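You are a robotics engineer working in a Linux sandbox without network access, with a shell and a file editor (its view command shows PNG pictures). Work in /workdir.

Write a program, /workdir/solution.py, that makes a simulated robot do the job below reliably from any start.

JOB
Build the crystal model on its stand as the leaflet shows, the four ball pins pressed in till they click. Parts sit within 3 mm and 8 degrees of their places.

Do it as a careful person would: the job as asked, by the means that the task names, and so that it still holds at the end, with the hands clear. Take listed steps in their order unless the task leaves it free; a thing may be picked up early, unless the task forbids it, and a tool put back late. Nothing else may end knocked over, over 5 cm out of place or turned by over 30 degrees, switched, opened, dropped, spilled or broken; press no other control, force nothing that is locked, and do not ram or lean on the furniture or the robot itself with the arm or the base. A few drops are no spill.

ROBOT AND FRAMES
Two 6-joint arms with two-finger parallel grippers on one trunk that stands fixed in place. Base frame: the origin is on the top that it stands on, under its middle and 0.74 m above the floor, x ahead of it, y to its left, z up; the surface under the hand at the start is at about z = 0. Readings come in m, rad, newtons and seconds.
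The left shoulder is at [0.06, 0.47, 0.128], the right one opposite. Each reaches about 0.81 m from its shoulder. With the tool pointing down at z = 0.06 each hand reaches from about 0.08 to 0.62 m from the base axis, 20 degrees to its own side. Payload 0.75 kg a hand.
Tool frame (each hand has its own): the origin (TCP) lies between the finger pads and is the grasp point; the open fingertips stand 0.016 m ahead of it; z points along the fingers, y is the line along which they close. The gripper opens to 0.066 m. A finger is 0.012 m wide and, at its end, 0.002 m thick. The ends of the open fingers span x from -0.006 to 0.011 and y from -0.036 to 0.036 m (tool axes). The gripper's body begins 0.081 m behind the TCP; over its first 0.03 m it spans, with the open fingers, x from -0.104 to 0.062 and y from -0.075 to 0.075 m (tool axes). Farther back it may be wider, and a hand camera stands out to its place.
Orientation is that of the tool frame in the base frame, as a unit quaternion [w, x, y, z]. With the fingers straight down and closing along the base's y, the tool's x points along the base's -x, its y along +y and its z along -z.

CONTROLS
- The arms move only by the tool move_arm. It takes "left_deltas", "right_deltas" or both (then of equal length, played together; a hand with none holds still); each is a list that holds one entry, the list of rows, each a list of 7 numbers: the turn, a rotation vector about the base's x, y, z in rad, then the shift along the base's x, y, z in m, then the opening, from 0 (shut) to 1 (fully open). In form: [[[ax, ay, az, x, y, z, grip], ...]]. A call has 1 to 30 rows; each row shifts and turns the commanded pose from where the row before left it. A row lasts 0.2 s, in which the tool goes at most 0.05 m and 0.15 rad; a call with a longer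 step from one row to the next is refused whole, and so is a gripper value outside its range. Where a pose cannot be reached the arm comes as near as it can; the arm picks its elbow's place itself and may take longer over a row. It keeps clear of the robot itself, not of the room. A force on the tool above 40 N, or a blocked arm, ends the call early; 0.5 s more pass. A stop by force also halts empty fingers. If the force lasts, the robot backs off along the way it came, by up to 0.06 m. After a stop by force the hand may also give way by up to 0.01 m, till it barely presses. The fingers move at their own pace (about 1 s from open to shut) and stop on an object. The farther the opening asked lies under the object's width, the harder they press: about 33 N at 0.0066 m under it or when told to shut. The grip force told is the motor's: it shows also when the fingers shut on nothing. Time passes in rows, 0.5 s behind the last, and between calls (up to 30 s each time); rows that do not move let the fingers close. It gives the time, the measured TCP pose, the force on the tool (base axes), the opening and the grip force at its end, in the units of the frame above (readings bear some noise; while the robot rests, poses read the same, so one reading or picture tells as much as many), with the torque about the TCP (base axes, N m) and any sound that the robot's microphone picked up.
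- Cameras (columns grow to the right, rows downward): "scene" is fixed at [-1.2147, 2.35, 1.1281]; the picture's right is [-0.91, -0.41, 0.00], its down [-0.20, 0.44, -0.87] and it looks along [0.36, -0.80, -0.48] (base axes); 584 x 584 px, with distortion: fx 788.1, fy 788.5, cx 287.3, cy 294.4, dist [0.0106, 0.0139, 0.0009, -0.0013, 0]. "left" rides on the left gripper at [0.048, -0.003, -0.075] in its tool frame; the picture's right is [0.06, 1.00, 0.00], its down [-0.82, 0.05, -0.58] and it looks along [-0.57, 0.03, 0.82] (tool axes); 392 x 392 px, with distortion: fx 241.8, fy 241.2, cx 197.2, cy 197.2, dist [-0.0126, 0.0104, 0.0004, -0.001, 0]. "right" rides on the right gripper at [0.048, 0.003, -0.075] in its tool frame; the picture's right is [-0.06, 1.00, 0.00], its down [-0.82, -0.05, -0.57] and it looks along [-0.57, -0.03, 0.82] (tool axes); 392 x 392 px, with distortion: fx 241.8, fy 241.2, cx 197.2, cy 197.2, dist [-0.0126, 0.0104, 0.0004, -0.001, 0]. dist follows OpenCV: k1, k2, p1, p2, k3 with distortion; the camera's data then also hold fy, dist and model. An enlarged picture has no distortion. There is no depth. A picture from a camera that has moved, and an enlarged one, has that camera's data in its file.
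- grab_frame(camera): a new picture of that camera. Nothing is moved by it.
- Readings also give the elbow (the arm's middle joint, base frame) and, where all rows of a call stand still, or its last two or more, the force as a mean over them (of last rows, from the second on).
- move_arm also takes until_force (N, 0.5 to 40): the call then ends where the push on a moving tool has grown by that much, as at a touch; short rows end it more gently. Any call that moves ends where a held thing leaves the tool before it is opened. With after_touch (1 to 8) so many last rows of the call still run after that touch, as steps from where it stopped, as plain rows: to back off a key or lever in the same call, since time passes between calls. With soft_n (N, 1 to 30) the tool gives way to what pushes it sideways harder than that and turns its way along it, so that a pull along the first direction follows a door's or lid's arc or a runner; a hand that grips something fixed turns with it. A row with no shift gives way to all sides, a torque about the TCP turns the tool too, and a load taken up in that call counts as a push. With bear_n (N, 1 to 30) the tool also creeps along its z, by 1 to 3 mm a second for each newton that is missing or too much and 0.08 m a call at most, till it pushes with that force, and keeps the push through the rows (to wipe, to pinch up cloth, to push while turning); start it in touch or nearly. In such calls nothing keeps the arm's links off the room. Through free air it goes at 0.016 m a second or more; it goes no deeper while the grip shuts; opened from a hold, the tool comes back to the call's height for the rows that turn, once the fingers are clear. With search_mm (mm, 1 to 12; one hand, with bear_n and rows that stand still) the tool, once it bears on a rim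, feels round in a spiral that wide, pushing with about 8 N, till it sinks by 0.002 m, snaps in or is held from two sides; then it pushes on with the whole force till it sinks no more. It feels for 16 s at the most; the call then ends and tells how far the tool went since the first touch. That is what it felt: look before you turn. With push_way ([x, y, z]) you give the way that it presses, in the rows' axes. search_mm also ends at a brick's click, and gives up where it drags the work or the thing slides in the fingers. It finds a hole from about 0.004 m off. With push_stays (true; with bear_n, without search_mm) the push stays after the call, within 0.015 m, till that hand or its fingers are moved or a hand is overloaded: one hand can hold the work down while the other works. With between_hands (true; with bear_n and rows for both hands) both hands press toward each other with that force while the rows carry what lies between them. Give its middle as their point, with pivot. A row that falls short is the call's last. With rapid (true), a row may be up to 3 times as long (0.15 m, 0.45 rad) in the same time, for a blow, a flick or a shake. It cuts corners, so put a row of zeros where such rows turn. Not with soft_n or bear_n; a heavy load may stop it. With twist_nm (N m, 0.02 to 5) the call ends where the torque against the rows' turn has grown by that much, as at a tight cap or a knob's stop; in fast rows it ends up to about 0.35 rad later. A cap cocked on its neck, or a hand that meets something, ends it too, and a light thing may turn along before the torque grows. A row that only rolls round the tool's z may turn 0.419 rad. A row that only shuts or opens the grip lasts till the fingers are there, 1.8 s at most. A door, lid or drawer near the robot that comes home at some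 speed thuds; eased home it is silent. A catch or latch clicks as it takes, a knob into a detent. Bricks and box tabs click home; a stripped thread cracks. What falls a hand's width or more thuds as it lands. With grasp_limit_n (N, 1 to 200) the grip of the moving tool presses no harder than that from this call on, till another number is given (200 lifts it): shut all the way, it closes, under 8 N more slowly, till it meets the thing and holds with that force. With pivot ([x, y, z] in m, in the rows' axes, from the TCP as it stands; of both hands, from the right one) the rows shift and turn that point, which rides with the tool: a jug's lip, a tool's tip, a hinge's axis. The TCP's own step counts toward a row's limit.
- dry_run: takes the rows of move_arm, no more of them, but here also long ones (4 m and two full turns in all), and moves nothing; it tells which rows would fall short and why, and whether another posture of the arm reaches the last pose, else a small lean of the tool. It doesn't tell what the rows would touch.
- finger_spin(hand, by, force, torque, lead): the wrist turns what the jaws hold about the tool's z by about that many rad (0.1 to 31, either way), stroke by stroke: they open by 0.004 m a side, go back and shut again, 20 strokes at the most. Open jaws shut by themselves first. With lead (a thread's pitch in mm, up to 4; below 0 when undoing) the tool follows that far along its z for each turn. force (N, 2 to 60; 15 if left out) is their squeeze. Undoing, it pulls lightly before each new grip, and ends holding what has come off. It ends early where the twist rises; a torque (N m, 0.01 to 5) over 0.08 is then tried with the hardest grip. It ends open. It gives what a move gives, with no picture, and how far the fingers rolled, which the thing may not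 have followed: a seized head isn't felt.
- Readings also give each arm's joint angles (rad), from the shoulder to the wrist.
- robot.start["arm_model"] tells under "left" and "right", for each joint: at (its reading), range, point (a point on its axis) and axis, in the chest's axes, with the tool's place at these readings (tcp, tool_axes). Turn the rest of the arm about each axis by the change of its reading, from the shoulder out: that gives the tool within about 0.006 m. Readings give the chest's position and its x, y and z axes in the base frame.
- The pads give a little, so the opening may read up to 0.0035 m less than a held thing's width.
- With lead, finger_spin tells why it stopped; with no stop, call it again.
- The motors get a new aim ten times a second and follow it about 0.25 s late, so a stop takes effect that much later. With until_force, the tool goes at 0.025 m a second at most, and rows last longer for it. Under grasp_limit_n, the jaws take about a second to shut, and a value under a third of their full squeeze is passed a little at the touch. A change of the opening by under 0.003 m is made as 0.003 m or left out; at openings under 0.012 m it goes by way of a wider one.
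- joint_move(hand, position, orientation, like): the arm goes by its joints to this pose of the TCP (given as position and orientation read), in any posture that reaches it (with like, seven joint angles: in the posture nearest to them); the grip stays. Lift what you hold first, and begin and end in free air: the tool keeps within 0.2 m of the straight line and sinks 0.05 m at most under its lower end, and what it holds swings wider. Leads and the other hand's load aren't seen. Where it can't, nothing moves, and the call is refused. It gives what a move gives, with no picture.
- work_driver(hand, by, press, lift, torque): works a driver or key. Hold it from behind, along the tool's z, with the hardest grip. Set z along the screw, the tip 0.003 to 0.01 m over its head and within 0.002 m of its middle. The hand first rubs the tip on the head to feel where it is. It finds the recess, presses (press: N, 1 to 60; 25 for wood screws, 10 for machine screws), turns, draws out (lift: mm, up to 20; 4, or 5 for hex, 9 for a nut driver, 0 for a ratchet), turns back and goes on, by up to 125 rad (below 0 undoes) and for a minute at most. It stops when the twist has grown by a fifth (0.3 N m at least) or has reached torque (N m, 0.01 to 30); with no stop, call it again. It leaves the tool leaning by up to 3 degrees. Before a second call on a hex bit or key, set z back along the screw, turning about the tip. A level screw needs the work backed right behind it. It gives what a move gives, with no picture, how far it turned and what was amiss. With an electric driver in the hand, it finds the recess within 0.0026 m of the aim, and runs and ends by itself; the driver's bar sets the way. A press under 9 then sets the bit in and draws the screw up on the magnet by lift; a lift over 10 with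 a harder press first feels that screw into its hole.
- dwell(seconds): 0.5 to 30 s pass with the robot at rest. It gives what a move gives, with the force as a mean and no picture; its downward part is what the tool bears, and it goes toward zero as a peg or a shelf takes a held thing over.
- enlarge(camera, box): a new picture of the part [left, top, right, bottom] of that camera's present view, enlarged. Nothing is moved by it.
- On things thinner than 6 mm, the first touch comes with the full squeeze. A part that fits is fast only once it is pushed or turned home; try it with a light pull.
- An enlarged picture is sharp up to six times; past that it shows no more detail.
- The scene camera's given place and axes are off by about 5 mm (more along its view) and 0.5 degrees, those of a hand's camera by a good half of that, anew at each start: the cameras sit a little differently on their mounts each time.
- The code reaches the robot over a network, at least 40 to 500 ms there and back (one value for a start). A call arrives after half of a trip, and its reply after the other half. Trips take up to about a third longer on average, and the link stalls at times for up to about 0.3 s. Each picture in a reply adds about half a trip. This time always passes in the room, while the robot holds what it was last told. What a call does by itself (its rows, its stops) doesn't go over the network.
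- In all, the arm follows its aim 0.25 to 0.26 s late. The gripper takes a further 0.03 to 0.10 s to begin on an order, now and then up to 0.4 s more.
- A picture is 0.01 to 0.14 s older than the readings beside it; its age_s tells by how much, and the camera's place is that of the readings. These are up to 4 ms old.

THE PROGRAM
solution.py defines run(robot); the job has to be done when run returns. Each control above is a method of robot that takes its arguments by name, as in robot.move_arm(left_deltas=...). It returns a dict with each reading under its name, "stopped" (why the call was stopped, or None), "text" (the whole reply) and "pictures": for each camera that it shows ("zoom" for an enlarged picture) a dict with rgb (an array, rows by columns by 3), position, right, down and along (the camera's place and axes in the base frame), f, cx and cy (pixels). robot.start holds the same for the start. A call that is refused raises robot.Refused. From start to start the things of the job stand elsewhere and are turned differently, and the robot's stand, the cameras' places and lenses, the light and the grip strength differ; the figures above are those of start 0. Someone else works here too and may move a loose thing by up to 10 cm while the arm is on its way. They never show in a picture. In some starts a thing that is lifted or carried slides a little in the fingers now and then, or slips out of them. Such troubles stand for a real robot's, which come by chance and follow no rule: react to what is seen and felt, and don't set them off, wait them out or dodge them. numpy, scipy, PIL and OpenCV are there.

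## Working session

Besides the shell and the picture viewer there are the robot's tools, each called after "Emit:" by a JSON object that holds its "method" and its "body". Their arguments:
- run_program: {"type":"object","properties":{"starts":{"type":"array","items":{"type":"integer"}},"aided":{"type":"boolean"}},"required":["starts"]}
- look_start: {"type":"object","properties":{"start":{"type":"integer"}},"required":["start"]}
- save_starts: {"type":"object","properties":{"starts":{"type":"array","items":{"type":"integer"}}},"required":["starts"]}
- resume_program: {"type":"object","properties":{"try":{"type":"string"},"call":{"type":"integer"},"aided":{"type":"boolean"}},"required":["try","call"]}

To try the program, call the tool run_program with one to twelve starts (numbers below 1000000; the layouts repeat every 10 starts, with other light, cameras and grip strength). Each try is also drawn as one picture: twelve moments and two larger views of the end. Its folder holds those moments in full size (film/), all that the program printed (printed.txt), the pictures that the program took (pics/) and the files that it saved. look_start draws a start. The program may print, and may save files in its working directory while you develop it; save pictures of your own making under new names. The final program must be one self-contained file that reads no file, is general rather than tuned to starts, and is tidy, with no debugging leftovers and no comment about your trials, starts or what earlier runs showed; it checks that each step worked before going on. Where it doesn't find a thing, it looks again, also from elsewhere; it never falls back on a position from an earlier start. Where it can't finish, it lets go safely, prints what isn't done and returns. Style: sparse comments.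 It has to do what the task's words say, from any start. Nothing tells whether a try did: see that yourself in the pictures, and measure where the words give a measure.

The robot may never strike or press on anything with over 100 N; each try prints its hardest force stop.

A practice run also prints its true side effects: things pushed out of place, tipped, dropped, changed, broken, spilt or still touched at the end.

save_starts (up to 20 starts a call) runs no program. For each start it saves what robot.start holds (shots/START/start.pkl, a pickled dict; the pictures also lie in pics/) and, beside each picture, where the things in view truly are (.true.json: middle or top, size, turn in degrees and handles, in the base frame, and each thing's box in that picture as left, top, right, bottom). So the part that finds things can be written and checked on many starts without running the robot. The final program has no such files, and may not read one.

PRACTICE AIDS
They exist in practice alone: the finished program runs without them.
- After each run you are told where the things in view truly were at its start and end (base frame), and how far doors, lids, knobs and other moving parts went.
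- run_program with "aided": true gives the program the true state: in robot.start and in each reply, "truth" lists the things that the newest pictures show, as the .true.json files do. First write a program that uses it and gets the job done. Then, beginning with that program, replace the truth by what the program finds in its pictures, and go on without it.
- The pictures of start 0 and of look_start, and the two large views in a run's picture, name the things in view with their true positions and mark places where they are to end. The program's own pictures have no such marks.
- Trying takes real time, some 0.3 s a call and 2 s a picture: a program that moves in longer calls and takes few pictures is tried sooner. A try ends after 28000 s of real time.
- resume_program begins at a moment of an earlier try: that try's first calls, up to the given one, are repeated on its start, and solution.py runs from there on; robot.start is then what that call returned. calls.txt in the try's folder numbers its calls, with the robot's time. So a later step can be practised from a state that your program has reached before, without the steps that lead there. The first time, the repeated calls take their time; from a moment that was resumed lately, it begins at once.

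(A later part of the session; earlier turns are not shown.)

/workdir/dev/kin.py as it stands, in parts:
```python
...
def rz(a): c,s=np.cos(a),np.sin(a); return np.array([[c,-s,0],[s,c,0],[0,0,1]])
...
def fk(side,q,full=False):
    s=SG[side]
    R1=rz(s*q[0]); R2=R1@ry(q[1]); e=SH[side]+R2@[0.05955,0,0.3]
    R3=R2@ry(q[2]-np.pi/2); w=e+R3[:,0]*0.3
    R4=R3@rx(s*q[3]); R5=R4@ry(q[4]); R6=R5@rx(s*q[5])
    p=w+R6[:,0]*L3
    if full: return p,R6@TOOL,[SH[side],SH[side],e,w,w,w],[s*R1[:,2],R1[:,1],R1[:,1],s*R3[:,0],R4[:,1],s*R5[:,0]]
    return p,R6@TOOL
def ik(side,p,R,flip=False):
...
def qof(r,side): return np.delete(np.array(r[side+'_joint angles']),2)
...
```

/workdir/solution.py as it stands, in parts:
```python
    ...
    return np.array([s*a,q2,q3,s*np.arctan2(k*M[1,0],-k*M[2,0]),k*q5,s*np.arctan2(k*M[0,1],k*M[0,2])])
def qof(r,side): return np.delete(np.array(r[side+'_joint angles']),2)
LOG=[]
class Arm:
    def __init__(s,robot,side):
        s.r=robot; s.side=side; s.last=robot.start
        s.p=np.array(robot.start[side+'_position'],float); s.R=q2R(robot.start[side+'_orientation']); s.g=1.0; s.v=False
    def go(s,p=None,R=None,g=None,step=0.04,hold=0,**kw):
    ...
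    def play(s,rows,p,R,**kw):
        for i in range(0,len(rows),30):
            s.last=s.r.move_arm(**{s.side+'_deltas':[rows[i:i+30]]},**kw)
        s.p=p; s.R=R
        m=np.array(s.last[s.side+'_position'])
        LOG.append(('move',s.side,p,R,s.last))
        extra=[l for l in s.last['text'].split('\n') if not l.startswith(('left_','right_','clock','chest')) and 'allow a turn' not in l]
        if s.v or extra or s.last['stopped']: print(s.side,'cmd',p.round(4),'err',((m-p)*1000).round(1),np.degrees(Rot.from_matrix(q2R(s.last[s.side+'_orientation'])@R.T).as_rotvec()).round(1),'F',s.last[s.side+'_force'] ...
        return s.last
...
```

View /workdir/v/a.png

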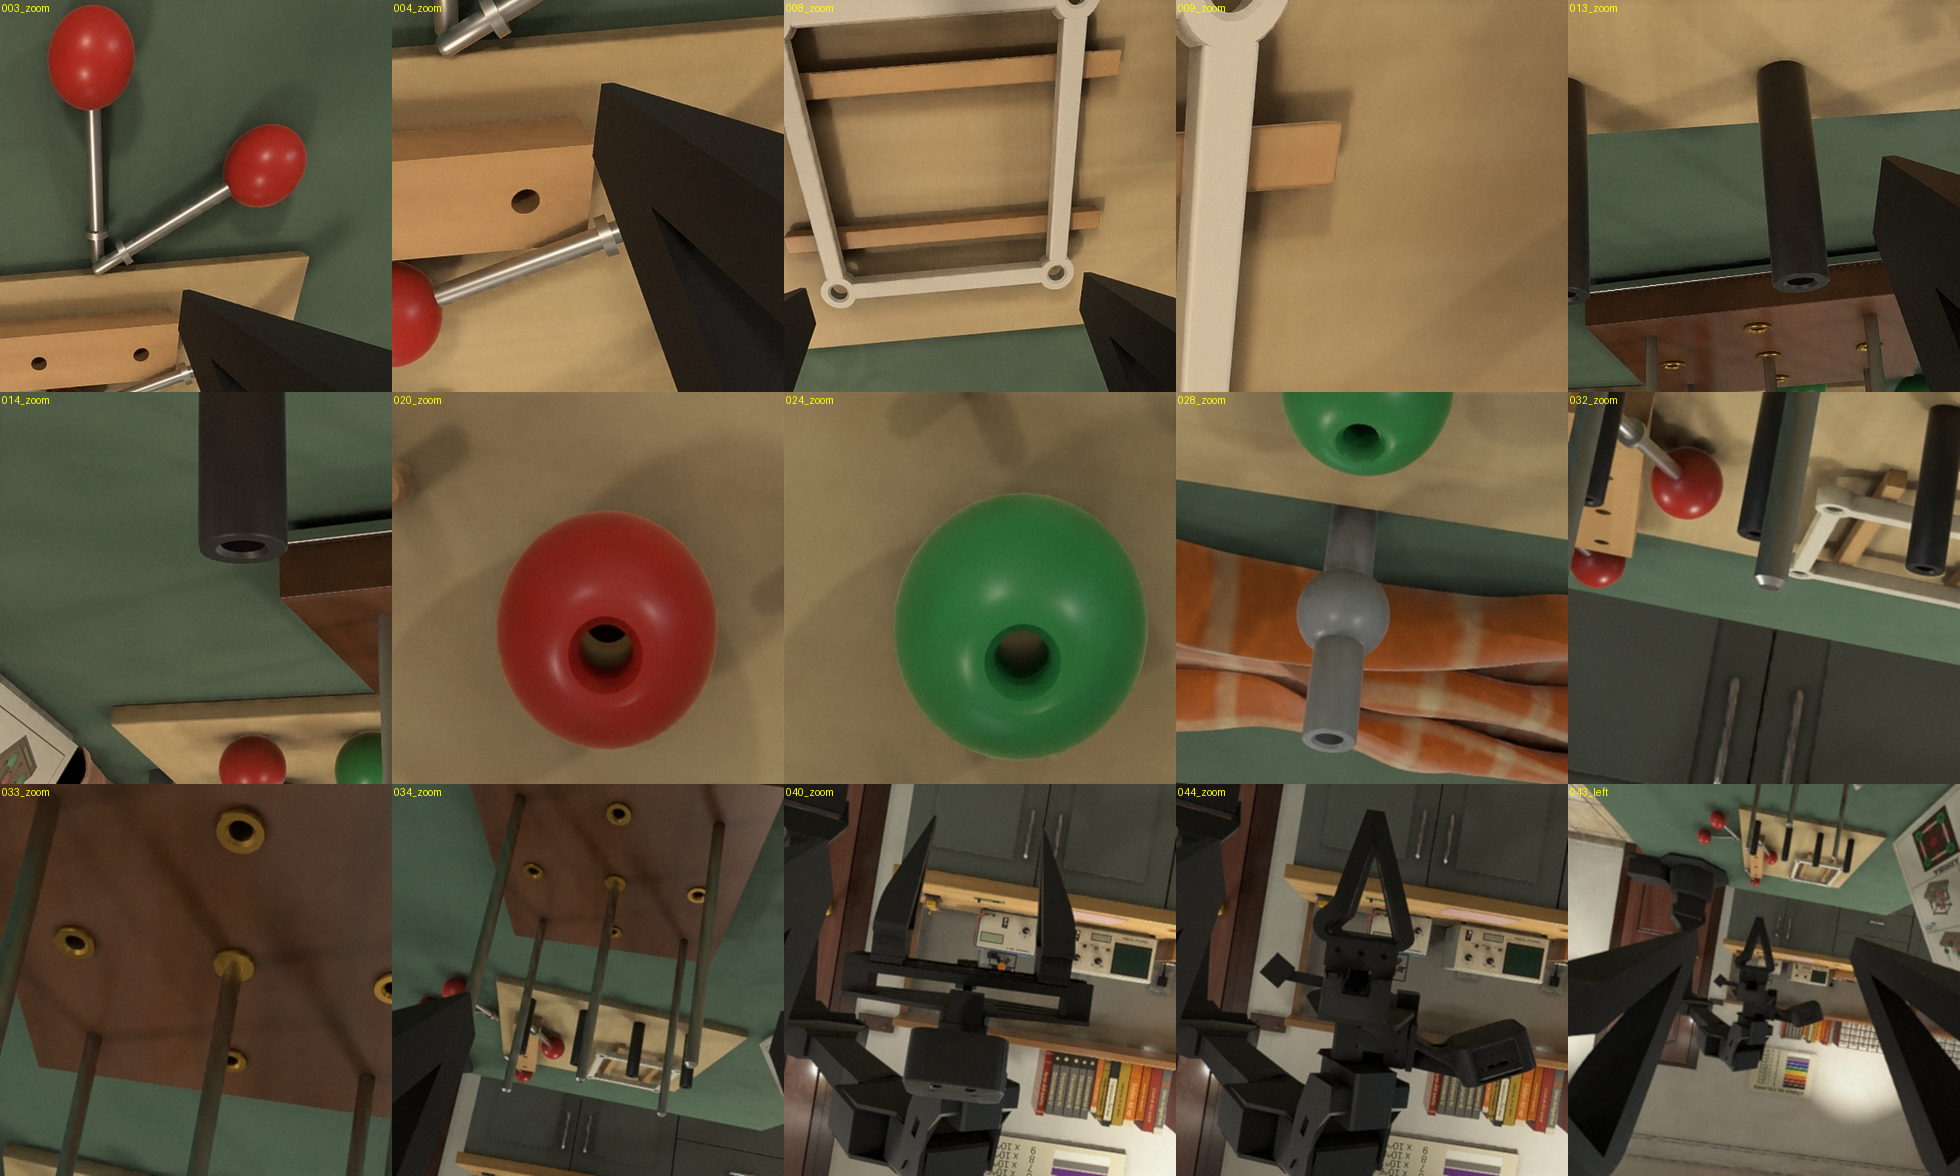

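```bash
cd /workdir/dev; cat > t.py <<'EOF'
from kin import *
from scipy.optimize import least_squares
np.set_printoptions(precision=4,suppress=True,linewidth=200)
def grav(side,q):
    p,R,P,A=fk(side,q,True); g=np.array([0,0,-9.81])
    pts=[(2,P[1]*.3+P[2]*.7,.79),(3,P[2]*.45+P[3]*.55,.8),(6,P[3]+R[:,2]*.1-R[:,0]*.02,.75)]
    return np.array([sum(m*np.cross(x-P[j],g)@A[j] for n,x,m in pts if j<n) for j in range(6)])
def tau(side,r):
    p,R,P,A=fk(side,qof(r,side),True)
    return np.array([A[j]@(np.cross(p-P[j],r[side+'_force'])+r[side+'_torque']) for j in range(6)])
for run in ['004_start0','004_start1','004_start2','005_start0','005_start4']:
    B=[l for l in pickle.load(open(f'../runs/{run}/log.pkl','rb')) if l[0]=='move' and l[1]=='left'][3:]
    if '004' in run: B=B[1::2]
    qb=np.array([qof(l[4],'left') for l in B]); G=np.array([grav('left',q) for q in qb]); T=np.array([tau('left',l[4]) for l in B])
    def f(x,v=False):
        qc=np.array([ik('left',l[2]+x[:3],l[3]@Rot.from_rotvec(x[3:]).as_matrix()) for l in B]); e=qb-qc; out=[]
        for j in range(6):
            X=np.c_[T[:,j],G[:,j]]; c=np.linalg.lstsq(X,e[:,j],rcond=1e-4)[0]; r=e[:,j]-X@c; out.append(r)
            if v: print(j,c,r.std().round(4),e[:,j].std().round(4),'tau',T[:,j].mean().round(2),np.percentile(T[:,j],[5,95]).round(2))
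        return np.concatenate(out)
    x=least_squares(f,np.zeros(6)).x; print(run,x); f(x,True)
EOF
python3 t.py
```

```text
004_start0 [ 0.0011  0.0001  0.0069  0.0153 -0.0137 -0.0017]
0 [0.0009 0.    ] 0.0033 0.0034 tau -0.02 [-0.86  1.28]
1 [-0.0146  0.0035] 0.0097 0.0118 tau 0.56 [-0.33  1.67]
2 [0.0025 0.0022] 0.0066 0.0104 tau 0.54 [-3.39  4.25]
3 [-0.0022  0.0156] 0.0029 0.0044 tau -0.01 [-0.37  0.35]
4 [-0.0009  0.0162] 0.0061 0.0069 tau 0.36 [-2.31  3.04]
5 [ 0.0569 -0.0212] 0.0047 0.0055 tau 0.0 [-0.07  0.08]
004_start1 [ 0.001   0.001   0.0103  0.0222 -0.0141 -0.0026]
0 [0.0026 0.    ] 0.0042 0.0045 tau 0.01 [-1.1   1.04]
1 [-0.0117  0.0031] 0.0107 0.013 tau 0.56 [-0.56  2.39]
2 [0.0021 0.0019] 0.0064 0.01 tau 0.55 [-4.    5.09]
3 [0.001  0.0157] 0.0038 0.0051 tau -0.0 [-0.58  0.39]
4 [-0.0006  0.0243] 0.0058 0.0068 tau 0.42 [-2.71  3.53]
5 [ 0.051  -0.0422] 0.0058 0.0065 tau -0.0 [-0.05  0.05]
004_start2 [ 0.0012  0.0004  0.0078  0.0153 -0.0146 -0.0002]
0 [0.0006 0.    ] 0.0039 0.0039 tau -0.02 [-1.37  1.27]
1 [-0.0117  0.0034] 0.0102 0.0134 tau 0.71 [-0.58  2.48]
2 [0.0024 0.0026] 0.0059 0.011 tau 0.77 [-4.12  5.23]
3 [-0.0009  0.0157] 0.0029 0.0044 tau -0.02 [-0.54  0.43]
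4 [-0.0005  0.0148] 0.0052 0.0058 tau 0.5 [-2.58  3.98]
5 [ 0.0576 -0.0433] 0.0048 0.0058 tau -0.0 [-0.06  0.07]
005_start0 [ 0.0006 -0.0006 -0.      0.0056 -0.0062  0.0045]
0 [0.0003 0.    ] 0.0026 0.0026 tau 0.03 [-1.04  0.75]
1 [0.0053 0.0028] 0.0091 0.009 tau 0.81 [-0.42  2.08]
2 [0.0023 0.0025] 0.0033 0.0055 tau 0.12 [-3.11  3.12]
3 [0.0025 0.0115] 0.0037 0.0041 tau 0.01 [-0.4   0.32]
4 [-0.0013  0.0104] 0.0034 0.0038 tau -0.21 [-1.93  1.73]
5 [0.0084 0.0411] 0.0042 0.0043 tau 0.0 [-0.06  0.07]
005_start4 [ 0.0005 -0.0005 -0.      0.0041 -0.0058  0.0031]
0 [0.0001 0.    ] 0.0031 0.0031 tau -0.01 [-1.11  0.95]
1 [0.0058 0.0022] 0.0107 0.0118 tau 0.6 [-1.26  2.11]
2 [0.0022 0.0023] 0.0051 0.007 tau 0.09 [-3.24  3.55]
3 [-0.0005  0.0126] 0.0035 0.0039 tau -0.02 [-0.47  0.43]
4 [-0.0002  0.019 ] 0.0045 0.0052 tau -0.12 [-2.03  1.96]
5 [0.0172 0.0124] 0.0048 0.0049 tau -0.0 [-0.06  0.06]
```

```bash
cd /workdir/dev; sed -i "s/return np.array(\[A\[j\]@(np.cross(p-P\[j\],r\[side+'_force'\])+r\[side+'_torque'\]) for j in range(6)\])/return np.array([A[j]@(np.cross(P[3]-P[j],r[side+'_force'])+(j>2)*np.array(r[side+'_torque'])) for j in range(6)])/" t.py; python3 t.py | sed -n '1,14p;22,28p'; python3 - <<'EOF'
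import sys; sys.path.insert(0,'/workdir/dev')
from kin import *
np.set_printoptions(precision=1,suppress=True,linewidth=200)
B=[l for l in pickle.load(open(f'../runs/005_start4/log.pkl','rb')) if l[0]=='move' and l[1]=='left'][-84:-40]
for l in B[3:]:
    q=qof(l[4],'left'); print((q-ik('left',l[2],l[3]))*1000,l[4]['left_force']@rz(-q[0]),l[4]['left_torque']@rz(-q[0])*10)
EOF
```

```text
004_start0 [-0.0004  0.001   0.0075  0.0152 -0.0133 -0.0008]
0 [0.0064 0.    ] 0.0033 0.0038 tau -0.03 [-0.53  0.34]
1 [0.009  0.0029] 0.0048 0.0116 tau 0.21 [-1.56  2.11]
2 [0.0054 0.0011] 0.0063 0.0091 tau 0.19 [-1.51  1.81]
3 [0.0192 0.0109] 0.0027 0.0043 tau 0.01 [-0.1  0.1]
4 [0.0133 0.0055] 0.0047 0.0066 tau 0.02 [-0.36  0.38]
5 [ 0.0554 -0.0158] 0.0044 0.0052 tau 0.0 [-0.07  0.08]
004_start1 [-0.0003  0.0019  0.0109  0.022  -0.0134 -0.0017]
0 [0.0077 0.    ] 0.0045 0.005 tau -0.0 [-0.47  0.49]
1 [0.009  0.0028] 0.0051 0.0128 tau 0.15 [-1.85  2.34]
2 [0.0046 0.001 ] 0.0057 0.0089 tau 0.14 [-1.8   1.99]
3 [0.0347 0.0071] 0.0033 0.005 tau -0.0 [-0.11  0.11]
4 [0.0133 0.0131] 0.0045 0.0065 tau 0.02 [-0.32  0.33]
5 [ 0.0504 -0.034 ] 0.0055 0.0061 tau -0.0 [-0.05  0.05]
005_start0 [ 0.0003 -0.0001  0.0003  0.0059 -0.0053  0.0038]
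0 [0.0014 0.    ] 0.0023 0.0024 tau 0.03 [-0.4   0.41]
1 [0.0093 0.0023] 0.0031 0.009 tau 1.01 [-1.07  2.11]
2 [0.0039 0.0017] 0.0036 0.0055 tau 0.32 [-1.46  1.82]
3 [0.011 0.011] 0.0036 0.0042 tau -0.01 [-0.11  0.09]
4 [0.0087 0.0116] 0.0026 0.0038 tau 0.03 [-0.35  0.38]
5 [0.0084 0.0295] 0.0041 0.0042 tau 0.0 [-0.06  0.07]
[ 2.9  5.1 -1.5 -7.6 11.1  5.8] [ 4.3 -1.2  4.7] [0.5 2.8 0.3]
[  4.9   5.1  -3.5 -11.6  11.1   8.8] [ 0.4 -0.7  2.8] [-0.8  0.3  0.1]
[  3.9   6.1  -3.5 -11.6  11.1   6.8] [-1.2  0.2 -0.4] [-1.  -1.7 -0.2]
[  6.9   6.1  -3.5 -12.6  11.1   8.8] [-0.7 -0.5  1.6] [-0.9  0.3 -0.1]
[  3.9   5.1  -3.5 -16.6  10.1  10.8] [ 1.6 -0.1  4. ] [1.2 0.3 0.2]
[  3.9   5.1  -3.5 -16.6  10.1  13.8] [1.  0.2 2.5] [-0.7  0.4  0.2]
[  2.9   5.1  -1.5 -18.6  10.1  15.8] [-1.7  1.5  1.1] [-0.1 -2.  -0.2]
[  1.9   5.1  -1.5 -11.6  11.1  12.8] [-2.   1.7  0.4] [-0.7  0.1  0.2]
[  0.9   5.1  -1.5 -11.6  11.1  10.8] [-2.6  0.7  1.3] [-0.4  0.2  0.2]
[  1.9   5.1  -1.5 -12.6  10.1  10.8] [-1.9  1.2 -0.6] [-1.  -2.3  0.2]
[  4.9   5.1  -1.5 -12.6  10.1  10.8] [ 1.9 -1.8  0.8] [-0.2 -2.4  0.2]
[-1.1 -3.9 -3.5 -7.6 13.1  3.8] [-0.2 -1.2  2.5] [ 0.5 -1.2  0.1]
[-2.1 11.1 -3.5 -9.6 11.1  3.8] [2.1 1.2 1.6] [-0.2 -0.7  0.1]
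[-2.1 26.1 -1.5 -5.6 11.1  1.8] [12.4 -0.5  2.6] [ 0.5  3.  -0.2]
[ -1.1  27.1  -0.5 -11.6  11.1   3.8] [10.4 -0.1  2. ] [ 0.8  3.3 -0.4]
[-1.1 30.1 -0.5 -9.6 10.1  3.8] [ 9.7 -0.4  2. ] [-0.1  3.2  0. ]
[-1.1 28.1 -0.5 -9.6 10.1  3.8] [ 8.7 -0.6  0.3] [0.5 0.6 0. ]
[-1.1 29.1  1.5 -9.6  8.1  3.8] [ 9.  -0.1  1.5] [-0.1  1.5 -0.1]
[  2.9  14.1  -0.5 -11.6   8.1   8.8] [ 0.2 -0.3 -0.4] [ 0.4 -1.  -0.2]
[  2.9  -0.9  -0.5 -11.6   8.1   8.8] [0.6 1.3 4.7] [-0.9  3.1  0.1]
[  2.9  -0.9  -0.5 -11.6   8.1  10.8] [-1.4  0.6  1.4] [0.3 0.4 0.2]
[  2.9  -1.9  -0.5 -11.6  10.1  10.8] [ 0.7 -0.1  5.8] [-0.2  2.6  0.1]
[  2.9  -0.9  -1.5 -12.6  10.1  10.8] [0.1 0.8 4.7] [ 0.2  2.9 -0.3]
[  2.9  -1.9  -1.5 -12.6  10.1  12.8] [-0.6  0.7  2.7] [0.4 2.1 0.1]
[  0.9  26.1  -0.5 -11.6  11.1   8.8] [10.7 -0.4  2.5] [0.1 3.5 0.1]
[  2.9  26.1  -0.5 -12.6   8.1  10.8] [11.6  1.   3.8] [-0.4  3.3 -0.2]
[  2.9  24.1   9.5 -12.6   8.1  12.8] [ 3.8 -1.1 -1.3] [ 0.4  2.9 -0.2]
[  2.9  24.1  12.5 -11.6   4.1  10.8] [ 4.6  0.6 -2.1] [-0.3  2.9 -0.1]
[  2.9  24.1  10.5 -12.6  10.1  12.8] [ 1.5 -0.3 -3.6] [ 0.6  1.4 -0.2]
[  2.9  24.1  11.5 -11.6  10.1  12.8] [-1.  -0.3 -4.3] [ 0.1  3.  -0.1]
[  4.9  24.1   9.5 -11.6  11.1  12.8] [-2.6 -0.  -4.2] [-0.   1.3  0.1]
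[  2.9  24.1  10.5 -11.6  11.1  10.8] [-0.7 -0.9 -5. ] [0.9 1.2 0. ]
[  2.9  24.1   0.5 -16.6  10.1  12.8] [ 3.9  0.4 -1.1] [-0.5  1.8 -0.3]
[  2.9  24.1  -2.5 -12.6   6.1  10.8] [ 5.5 -0.6  0.9] [-0.8 -0.5  0.2]
[  2.9  24.1  -1.5 -16.6   6.1  10.8] [7.6 0.1 3.1] [-0.5  0.8 -0.3]
[  0.9  24.1   2.5 -12.6   4.1   5.8] [ 5.8  1.1 -0.4] [-0.3 -1.5  0. ]
[ 0.9 24.1 -2.5 -7.6  4.1  5.8] [10.2 -0.6  1.7] [ 0.9 -0.6  0. ]
[  0.9  22.1   1.5 -11.6   4.1   5.8] [9.4 0.3 3.7] [-0.5  3.4 -0.6]
[  0.9  24.1  10.5 -11.6  10.1   6.8] [-1.5  0.3 -6.6] [-0.3 -1.5 -0.1]
[  2.9  24.1   6.5 -11.6  10.1   6.8] [-2.  -0.7 -7.1] [ 0.8 -2.9  0.3]
[ 2.9 24.1  5.5 -6.6 11.1  6.8] [-2.4  0.9 -5.6] [-0.5 -3.2  0.3]
```

```bash
mkdir -p /workdir/src; cd /workdir; cat > src/a_base.py <<'EOF'
"""Builds the perovskite cell on its stand, in the leaflet's order.

Both hand cameras first survey the table; those pictures also calibrate the arms. Each part is then measured
where it lies, gripped so that the same hold suits the stand, measured again in the hand, fitted and checked.
Lengths are in m, poses are 4 x 4 matrices in the base frame, and a part's own z is its bore or shaft.
"""
import cv2
import numpy as np
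from scipy import ndimage
from scipy.spatial.transform import Rotation

UP = np.array([0.0, 0.0, 1.0])


# ---------------------------------------------------------------- geometry

def norm(v):
    return np.linalg.norm(v, axis=-1)


def unit(v):
    v = np.asarray(v, float)
    return v / np.maximum(norm(v), 1e-12)[..., None]


def angle(a, b):
    return np.arccos(np.clip(np.sum(unit(a) * unit(b), -1), -1, 1))


def rot(v):
    v = np.array(v, float)
    return Rotation.from_rotvec(v.reshape(-1, 3)).as_matrix().reshape(v.shape[:-1] + (3, 3))


def rotvec(R):
    return Rotation.from_matrix(R).as_rotvec()


def about(axis, a):
    a = np.asarray(a, float)
    i, j = (axis + 1) % 3, (axis + 2) % 3
    R = np.zeros(a.shape + (3, 3))
    R[..., axis, axis] = 1
    R[..., i, i] = R[..., j, j] = np.cos(a)
    R[..., j, i] = np.sin(a)
    R[..., i, j] = -R[..., j, i]
    return R


def swing(a, b):
    """The smallest rotation that takes direction a to direction b."""
    return rot(unit(np.cross(a, b) + [1e-10, 0, 0]) * angle(a, b)[..., None])


def pose(p=(0, 0, 0), R=np.eye(3)):
    p = np.asarray(p, float)
    T = np.zeros(np.broadcast_shapes(p.shape[:-1], R.shape[:-2]) + (4, 4))
    T[..., :3, :3], T[..., :3, 3], T[..., 3, 3] = R, p, 1
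    return T


def inv(T):
    R = np.swapaxes(T[..., :3, :3], -1, -2)
    return pose(-(R @ T[..., :3, 3:])[..., 0], R)


def apply(T, X):
    X = np.asarray(X, float)
    shift = T[..., :3, 3] if X.ndim == 1 or T.ndim == 2 else T[..., None, :3, 3]
    return X @ np.swapaxes(T[..., :3, :3], -1, -2) + shift


def shifted(T, d):
    return pose(T[..., :3, 3] + d, T[..., :3, :3])


def nudged(T, x):
    return pose(T[:3, 3] + x[3:], rot(x[:3]) @ T[:3, :3])


def offset(T, ref):
    return np.r_[rotvec(T[:3, :3] @ ref[:3, :3].T), T[:3, 3] - ref[:3, 3]]


def flat(x, y, yaw, z=0.0):
    return pose(np.stack(np.broadcast_arrays(x, y, z), -1), about(2, yaw))


def heading(a):
    return about(2, a)[..., 0]


def circle(n):
    return heading((np.arange(n) + 0.5) * 2 * np.pi / n)


def globe(n):
    k = np.arange(n) + 0.5
    z = 1 - 2 * k / n
    return heading(k * 2.399963) * np.sqrt(1 - z * z)[:, None] + z[:, None] * UP
EOF
cat > src/b_arm.py <<'EOF'


# ---------------------------------------------------------------- arms

UPPER_ARM, FOREARM, HAND = np.array([0.05955, 0.0, 0.3]), 0.3, 0.19974
WRIST_TO_TOOL = np.array([[0.0, 0, 1], [0, 1, 0], [-1, 0, 0]])
Q_LOW = np.array([-2.0, -1.3, 0.5, -2.6, 0.3, -2.98])
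Q_HIGH = np.array([2.0, 1.17, 2.92, 2.6, 2.1, 2.98])
SAG = np.array([0, 0.0028, 0.0017, 0.011, 0.011, 0.0])           # rad per N m of gravity
FRICTION = np.array([0.003, 0.0145, 0.007, 0.002, 0.003, 0.0035])  # rad by which a joint trails its command
FULL_GAP = 0.066
# Spread of the calibration: joint offsets, joint flex, base turn and shift, camera turn and shift.
CAL_SPREAD = np.r_[0.03, 0.03, 0.03, 0.08, 0.08, 0.08, 1e-4, 0.003, 0.005, 0.01, 0.01, 0.01,
                   0.02, 0.02, 0.002, 0.015, 0.015, 0.01, [0.006] * 3, [0.004] * 3]


class Halt(Exception):
    """A step cannot go on as planned."""


class Arm:
    def __init__(self, robot, side):
        model = robot.start["arm_model"][side]
        self.robot, self.side = robot, side
        self.shoulder = np.add(robot.start["chest position"], model["point"][1])
        self.sign = np.sign(model["axis"][0][2])
        self.cal = np.zeros(len(CAL_SPREAD))
        self.grip = 1.0
        self.held = self.hold = None
        self.heard = ""
        self.read(robot.start)
        self.sync()

    def read(self, reply):
        w, x, y, z = reply[self.side + "_orientation"]
        self.reading = pose(reply[self.side + "_position"], Rotation.from_quat([x, y, z, w]).as_matrix())
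        self.q = np.delete(reply[self.side + "_joint angles"], 2)
        self.gap = reply[self.side + "_finger_gap"]
        self.force = np.array(reply[self.side + "_force"])

    def sync(self):
        self.command = self.q - SAG * self.gravity(self.q)

    def chain(self, q):
        """The nominal tool pose, and a point on each joint's axis with that axis."""
        q, s = np.asarray(q, float), self.sign
        waist = about(2, s * q[..., 0])
        elbow = self.shoulder + waist @ about(1, q[..., 1]) @ UPPER_ARM
        fore = waist @ about(1, q[..., 1] + q[..., 2] - np.pi / 2) @ about(0, s * q[..., 3])
        wrist = elbow + FOREARM * fore[..., 0]
        hand = fore @ about(1, q[..., 4]) @ about(0, s * q[..., 5])
        shoulder = np.broadcast_to(self.shoulder, elbow.shape)
        points = np.stack([shoulder, shoulder, elbow, wrist, wrist, wrist], -2)
        axes = np.stack([s * waist[..., 2], waist[..., 1], waist[..., 1], s * fore[..., 0], fore[..., 1],
                         s * hand[..., 0]], -2)
        return pose(wrist + HAND * hand[..., 0], hand @ WRIST_TO_TOOL), points, axes

    def gravity(self, q):
        T, points, axes = self.chain(q)
        shoulder, elbow, wrist = points[..., 1, :], points[..., 2, :], points[..., 3, :]
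        torque = np.zeros(np.shape(q))
        for joints, mass, centre in ((2, 0.79, 0.3 * shoulder + 0.7 * elbow), (3, 0.8, 0.45 * elbow + 0.55 * wrist),
                                     (6, 0.75, apply(T, [-0.02, 0, -0.1]))):
            moment = np.cross(centre[..., None, :] - points, -9.81 * mass * UP)
            torque[..., :joints] += np.sum(moment * axes, -1)[..., :joints]
        return torque

    def base(self):
        return pose(self.shoulder + self.cal[15:18], rot(self.cal[12:15])) @ pose(-self.shoulder)

    def bend(self, q):
        return self.cal[:6] + self.cal[6:12] * self.gravity(q)

    def tool_at(self, q):
        return self.base() @ self.chain(q + self.bend(q))[0]

    def tool(self):
        return self.tool_at(self.q) @ inv(self.chain(self.q)[0]) @ self.reading

    def camera_at(self, q, reading):
        return self.tool_at(q) @ pose(self.cal[21:24], rot(self.cal[18:21])) @ inv(self.chain(q)[0]) @ reading

    def camera_twists(self, q):
        """How each calibration value turns and shifts the camera, about the base's origin."""
        T, points, axes = self.chain(q + self.bend(q))

        def turns(axes, points):
            return np.c_[axes, np.cross(points, axes)]

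        joints, still = turns(axes, points), np.zeros((3, 3))
        return np.r_[joints, joints * self.gravity(q)[:, None], turns(np.eye(3), self.shoulder),
                     np.c_[still, np.eye(3)], turns(T[:3, :3].T, T[:3, 3]), np.c_[still, T[:3, :3].T]].T

    def joints_for(self, T):
        """Joint readings at which the tool truly has the pose T, and whether they are usable."""
        T, s = inv(self.base()) @ T, self.sign
        w = T[..., :3, 3] - HAND * T[..., :3, 2] - self.shoulder
        upper, crook, d = norm(UPPER_ARM), np.arctan2(UPPER_ARM[0], UPPER_ARM[2]), norm(w)
        yaw = np.arctan2(w[..., 1], w[..., 0])
        lift = angle(w, UP) - np.arccos(np.clip((upper ** 2 + d * d - FOREARM ** 2) / (2 * upper * d), -1, 1)) - crook
        elbow = np.arccos(np.clip((d * d - upper ** 2 - FOREARM ** 2) / (2 * upper * FOREARM), -1, 1)) + crook
        fore = about(2, yaw) @ about(1, lift + elbow - np.pi / 2)
        M = np.swapaxes(fore, -1, -2) @ T[..., :3, :3] @ WRIST_TO_TOOL.T
        true = np.stack([s * yaw, lift, elbow, s * np.arctan2(M[..., 1, 0], -M[..., 2, 0]),
                         np.arccos(np.clip(M[..., 0, 0], -1, 1)), s * np.arctan2(M[..., 0, 1], M[..., 0, 2])], -1)
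        q = true - self.bend(true - self.cal[:6])
        return q, np.all((q > Q_LOW) & (q < Q_HIGH), -1)

    def send(self, rows, **options):
        for i in range(0, len(rows), 30):
            chunk = [[*map(float, row), float(self.grip)] for row in rows[i:i + 30]]
            reply = self.robot.move_arm(**{self.side + "_deltas": [chunk]}, **options)
            self.read(reply)
            self.heard += reply["text"].lower()
            if reply["stopped"]:
                self.sync()
                raise Halt(f"the {self.side} arm was stopped: {reply['stopped']}")

    def follow(self, path, step=0.035, rest=1):
        """Moves through joint readings, with commands that lead them by the sag and the friction."""
        knots = np.array([self.q, *path])
        lead = np.clip(np.diff(knots, axis=0) / 0.002, -1, 1) * FRICTION
        knots = np.array([self.command, *(knots[1:] - SAG * self.gravity(knots[1:]) + lead)])
        self.steer(knots, step, rest)
        if np.abs(self.q - path[-1]).max() > 0.07:
            self.sync()
            raise Halt(f"the {self.side} arm fell short")

    def steer(self, knots, step, rest):
        fine = np.concatenate([np.linspace(a, b, 24, endpoint=False) for a, b in zip(knots, knots[1:])] + [knots[-1:]])
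        T = self.chain(fine)[0]
        cost = np.maximum.reduce([norm(np.diff(T[:, :3, 3], axis=0)) / step, norm(deltas(T)[:, :3]) / 0.135,
                                  np.abs(np.diff(fine, axis=0)).max(1) / 0.2]) + 1e-9
        run = np.r_[0, np.cumsum(cost)]
        marks = np.linspace(0, run[-1], int(np.ceil(run[-1])) + 1)
        if len(marks) > 3:
            marks = np.unique(np.r_[marks, 0.35 * marks[1], run[-1] - marks[1] * np.array([0.4, 0.1])])
        commands = np.stack([np.interp(marks, run, joint) for joint in fine.T], -1)
        self.command = knots[-1]
        self.send(np.r_[deltas(self.chain(commands)[0]), np.zeros((rest, 6))])

    def set_gap(self, gap, **options):
        self.grip = np.clip(gap / FULL_GAP, 0, 1)
        self.send(np.zeros((2, 6)), **options)


def deltas(T):
    return np.c_[rotvec(T[1:, :3, :3] @ np.swapaxes(T[:-1, :3, :3], 1, 2)), np.diff(T[:, :3, 3], axis=0)]
EOF
cat > dev/rec.py <<'EOF'


import pickle, time, traceback
class Rec:
    def __init__(s, robot):
        s.r = robot; s.start = robot.start; s.Refused = robot.Refused; s.log = [('start', {}, s.pack(robot.start))]; s.n = 0
    def pack(s, r):
        r = dict(r); r['pictures'] = {k: dict(p, rgb=cv2.imencode('.png', p['rgb'], [cv2.IMWRITE_PNG_COMPRESSION, 1])[1]) for k, p in r.get('pictures', {}).items()}
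        return r
    def __getattr__(s, name):
        def f(**kw):
            r = getattr(s.r, name)(**kw); s.n += 1
            s.log.append((name, kw, s.pack(r)))
            if r.get('truth'): s.truth = r['truth']
            extra = [l for l in r['text'].split('\n') if not l.startswith(('left_', 'right_', 'clock', 'chest')) and 'allow a turn' not in l]
            if name == 'move_arm' and (extra or r['stopped']): print('   call', s.n, r['stopped'], extra)
            return r
        return f
    def save(s):
        pickle.dump(s.log, open('log.pkl', 'wb'))
EOF
cat src/a_base.py src/b_arm.py dev/rec.py - > solution.py <<'EOF'
def run(robot):
    robot=Rec(robot)
    try: main(robot)
    except Exception: traceback.print_exc(); print(traceback.format_exc())
    robot.save()
def posture(arm,yaw,r,z,pitch,side,roll):
    T=pose(arm.shoulder*[1,1,0]+r*heading(arm.sign*yaw)+z*UP,about(2,arm.sign*yaw)@np.diag([-1.,1,-1]))
    return arm.joints_for(T)[0]+[0,0,0,side,pitch,roll]
def main(robot):
    arms=[Arm(robot,s) for s in('left','right')]
    S=np.array([t for t in robot.start['truth'] if 'stand' in t['name']][0]['centre'])
    for a in arms: a.follow([a.joints_for(shifted(a.tool(),[0,0,.03])@pose([.03,0.03*-a.sign,0]))[0],posture(a,0,.3,.28,0,0,0)])
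    rng=np.random.default_rng(0)
    for a in arms:
        for P in [(-.45,.3,.26,0,0,1.4),(-.1,.36,.26,0,.2,1.5),(.25,.3,.24,.2,-.1,1.6),(.55,.38,.28,-.15,.1,1.4),(.85,.3,.25,0,0,1.7),(1.2,.3,.26,.1,-.2,1.4),
                  (1.2,.24,.24,.25,0,.4),(.6,.22,.26,.3,0,-.3),(1.2,.32,.27,0,0,-1.4),(.9,.4,.25,-.1,.2,-1.6),(.55,.3,.24,0,-.2,-1.4),(.2,.38,.27,.1,0,-1.7),(-.2,.3,.24,-.2,.1,-1.5)]:
            q=posture(a,*P); a.follow([q]); robot.enlarge(camera=a.side,box=[0,0,392,392])
        Q=[]
        az0=np.arctan2(*(S-a.shoulder)[1::-1])
        for daz,lean,roll in [(0,0,-.5),(.6,.5,-2.2),(-.5,.6,-2.6),(0,.8,-2.7),(0,.3,-1.5),(0,.2,.6),(0,.3,1.6),(.5,.6,2.6),(0,.85,2.7),(-.6,.5,2.2)]:
            for k in range(300):
                e=rng.normal(size=3)*k*.002
                R=about(2,az0+daz+e[0])@about(1,-lean+e[1])@about(2,roll+e[2])@np.diag([-1.,1,-1])
                T=pose(S*[1,1,0]+[0,0,.03]-R@(np.array([.048,0,-.075])+.28*np.array([-.24,0,.97])),R)
                q,ok=a.joints_for(T)
                if ok and T[2,3]>.19: Q.append(q); break
        for q in sorted(Q,key=lambda q:q[5]):
            up=np.array([0,-.12,0,0,0,0])
            a.follow([a.q+up,q+up,q]); robot.enlarge(camera=a.side,box=[86,0,306,220])
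            print(((a.q-q)*1000).round(),end=' ')
        a.follow([a.q+up,posture(a,0,.3,.28,0,0,0)])
EOF
```

```text
(no output)
```

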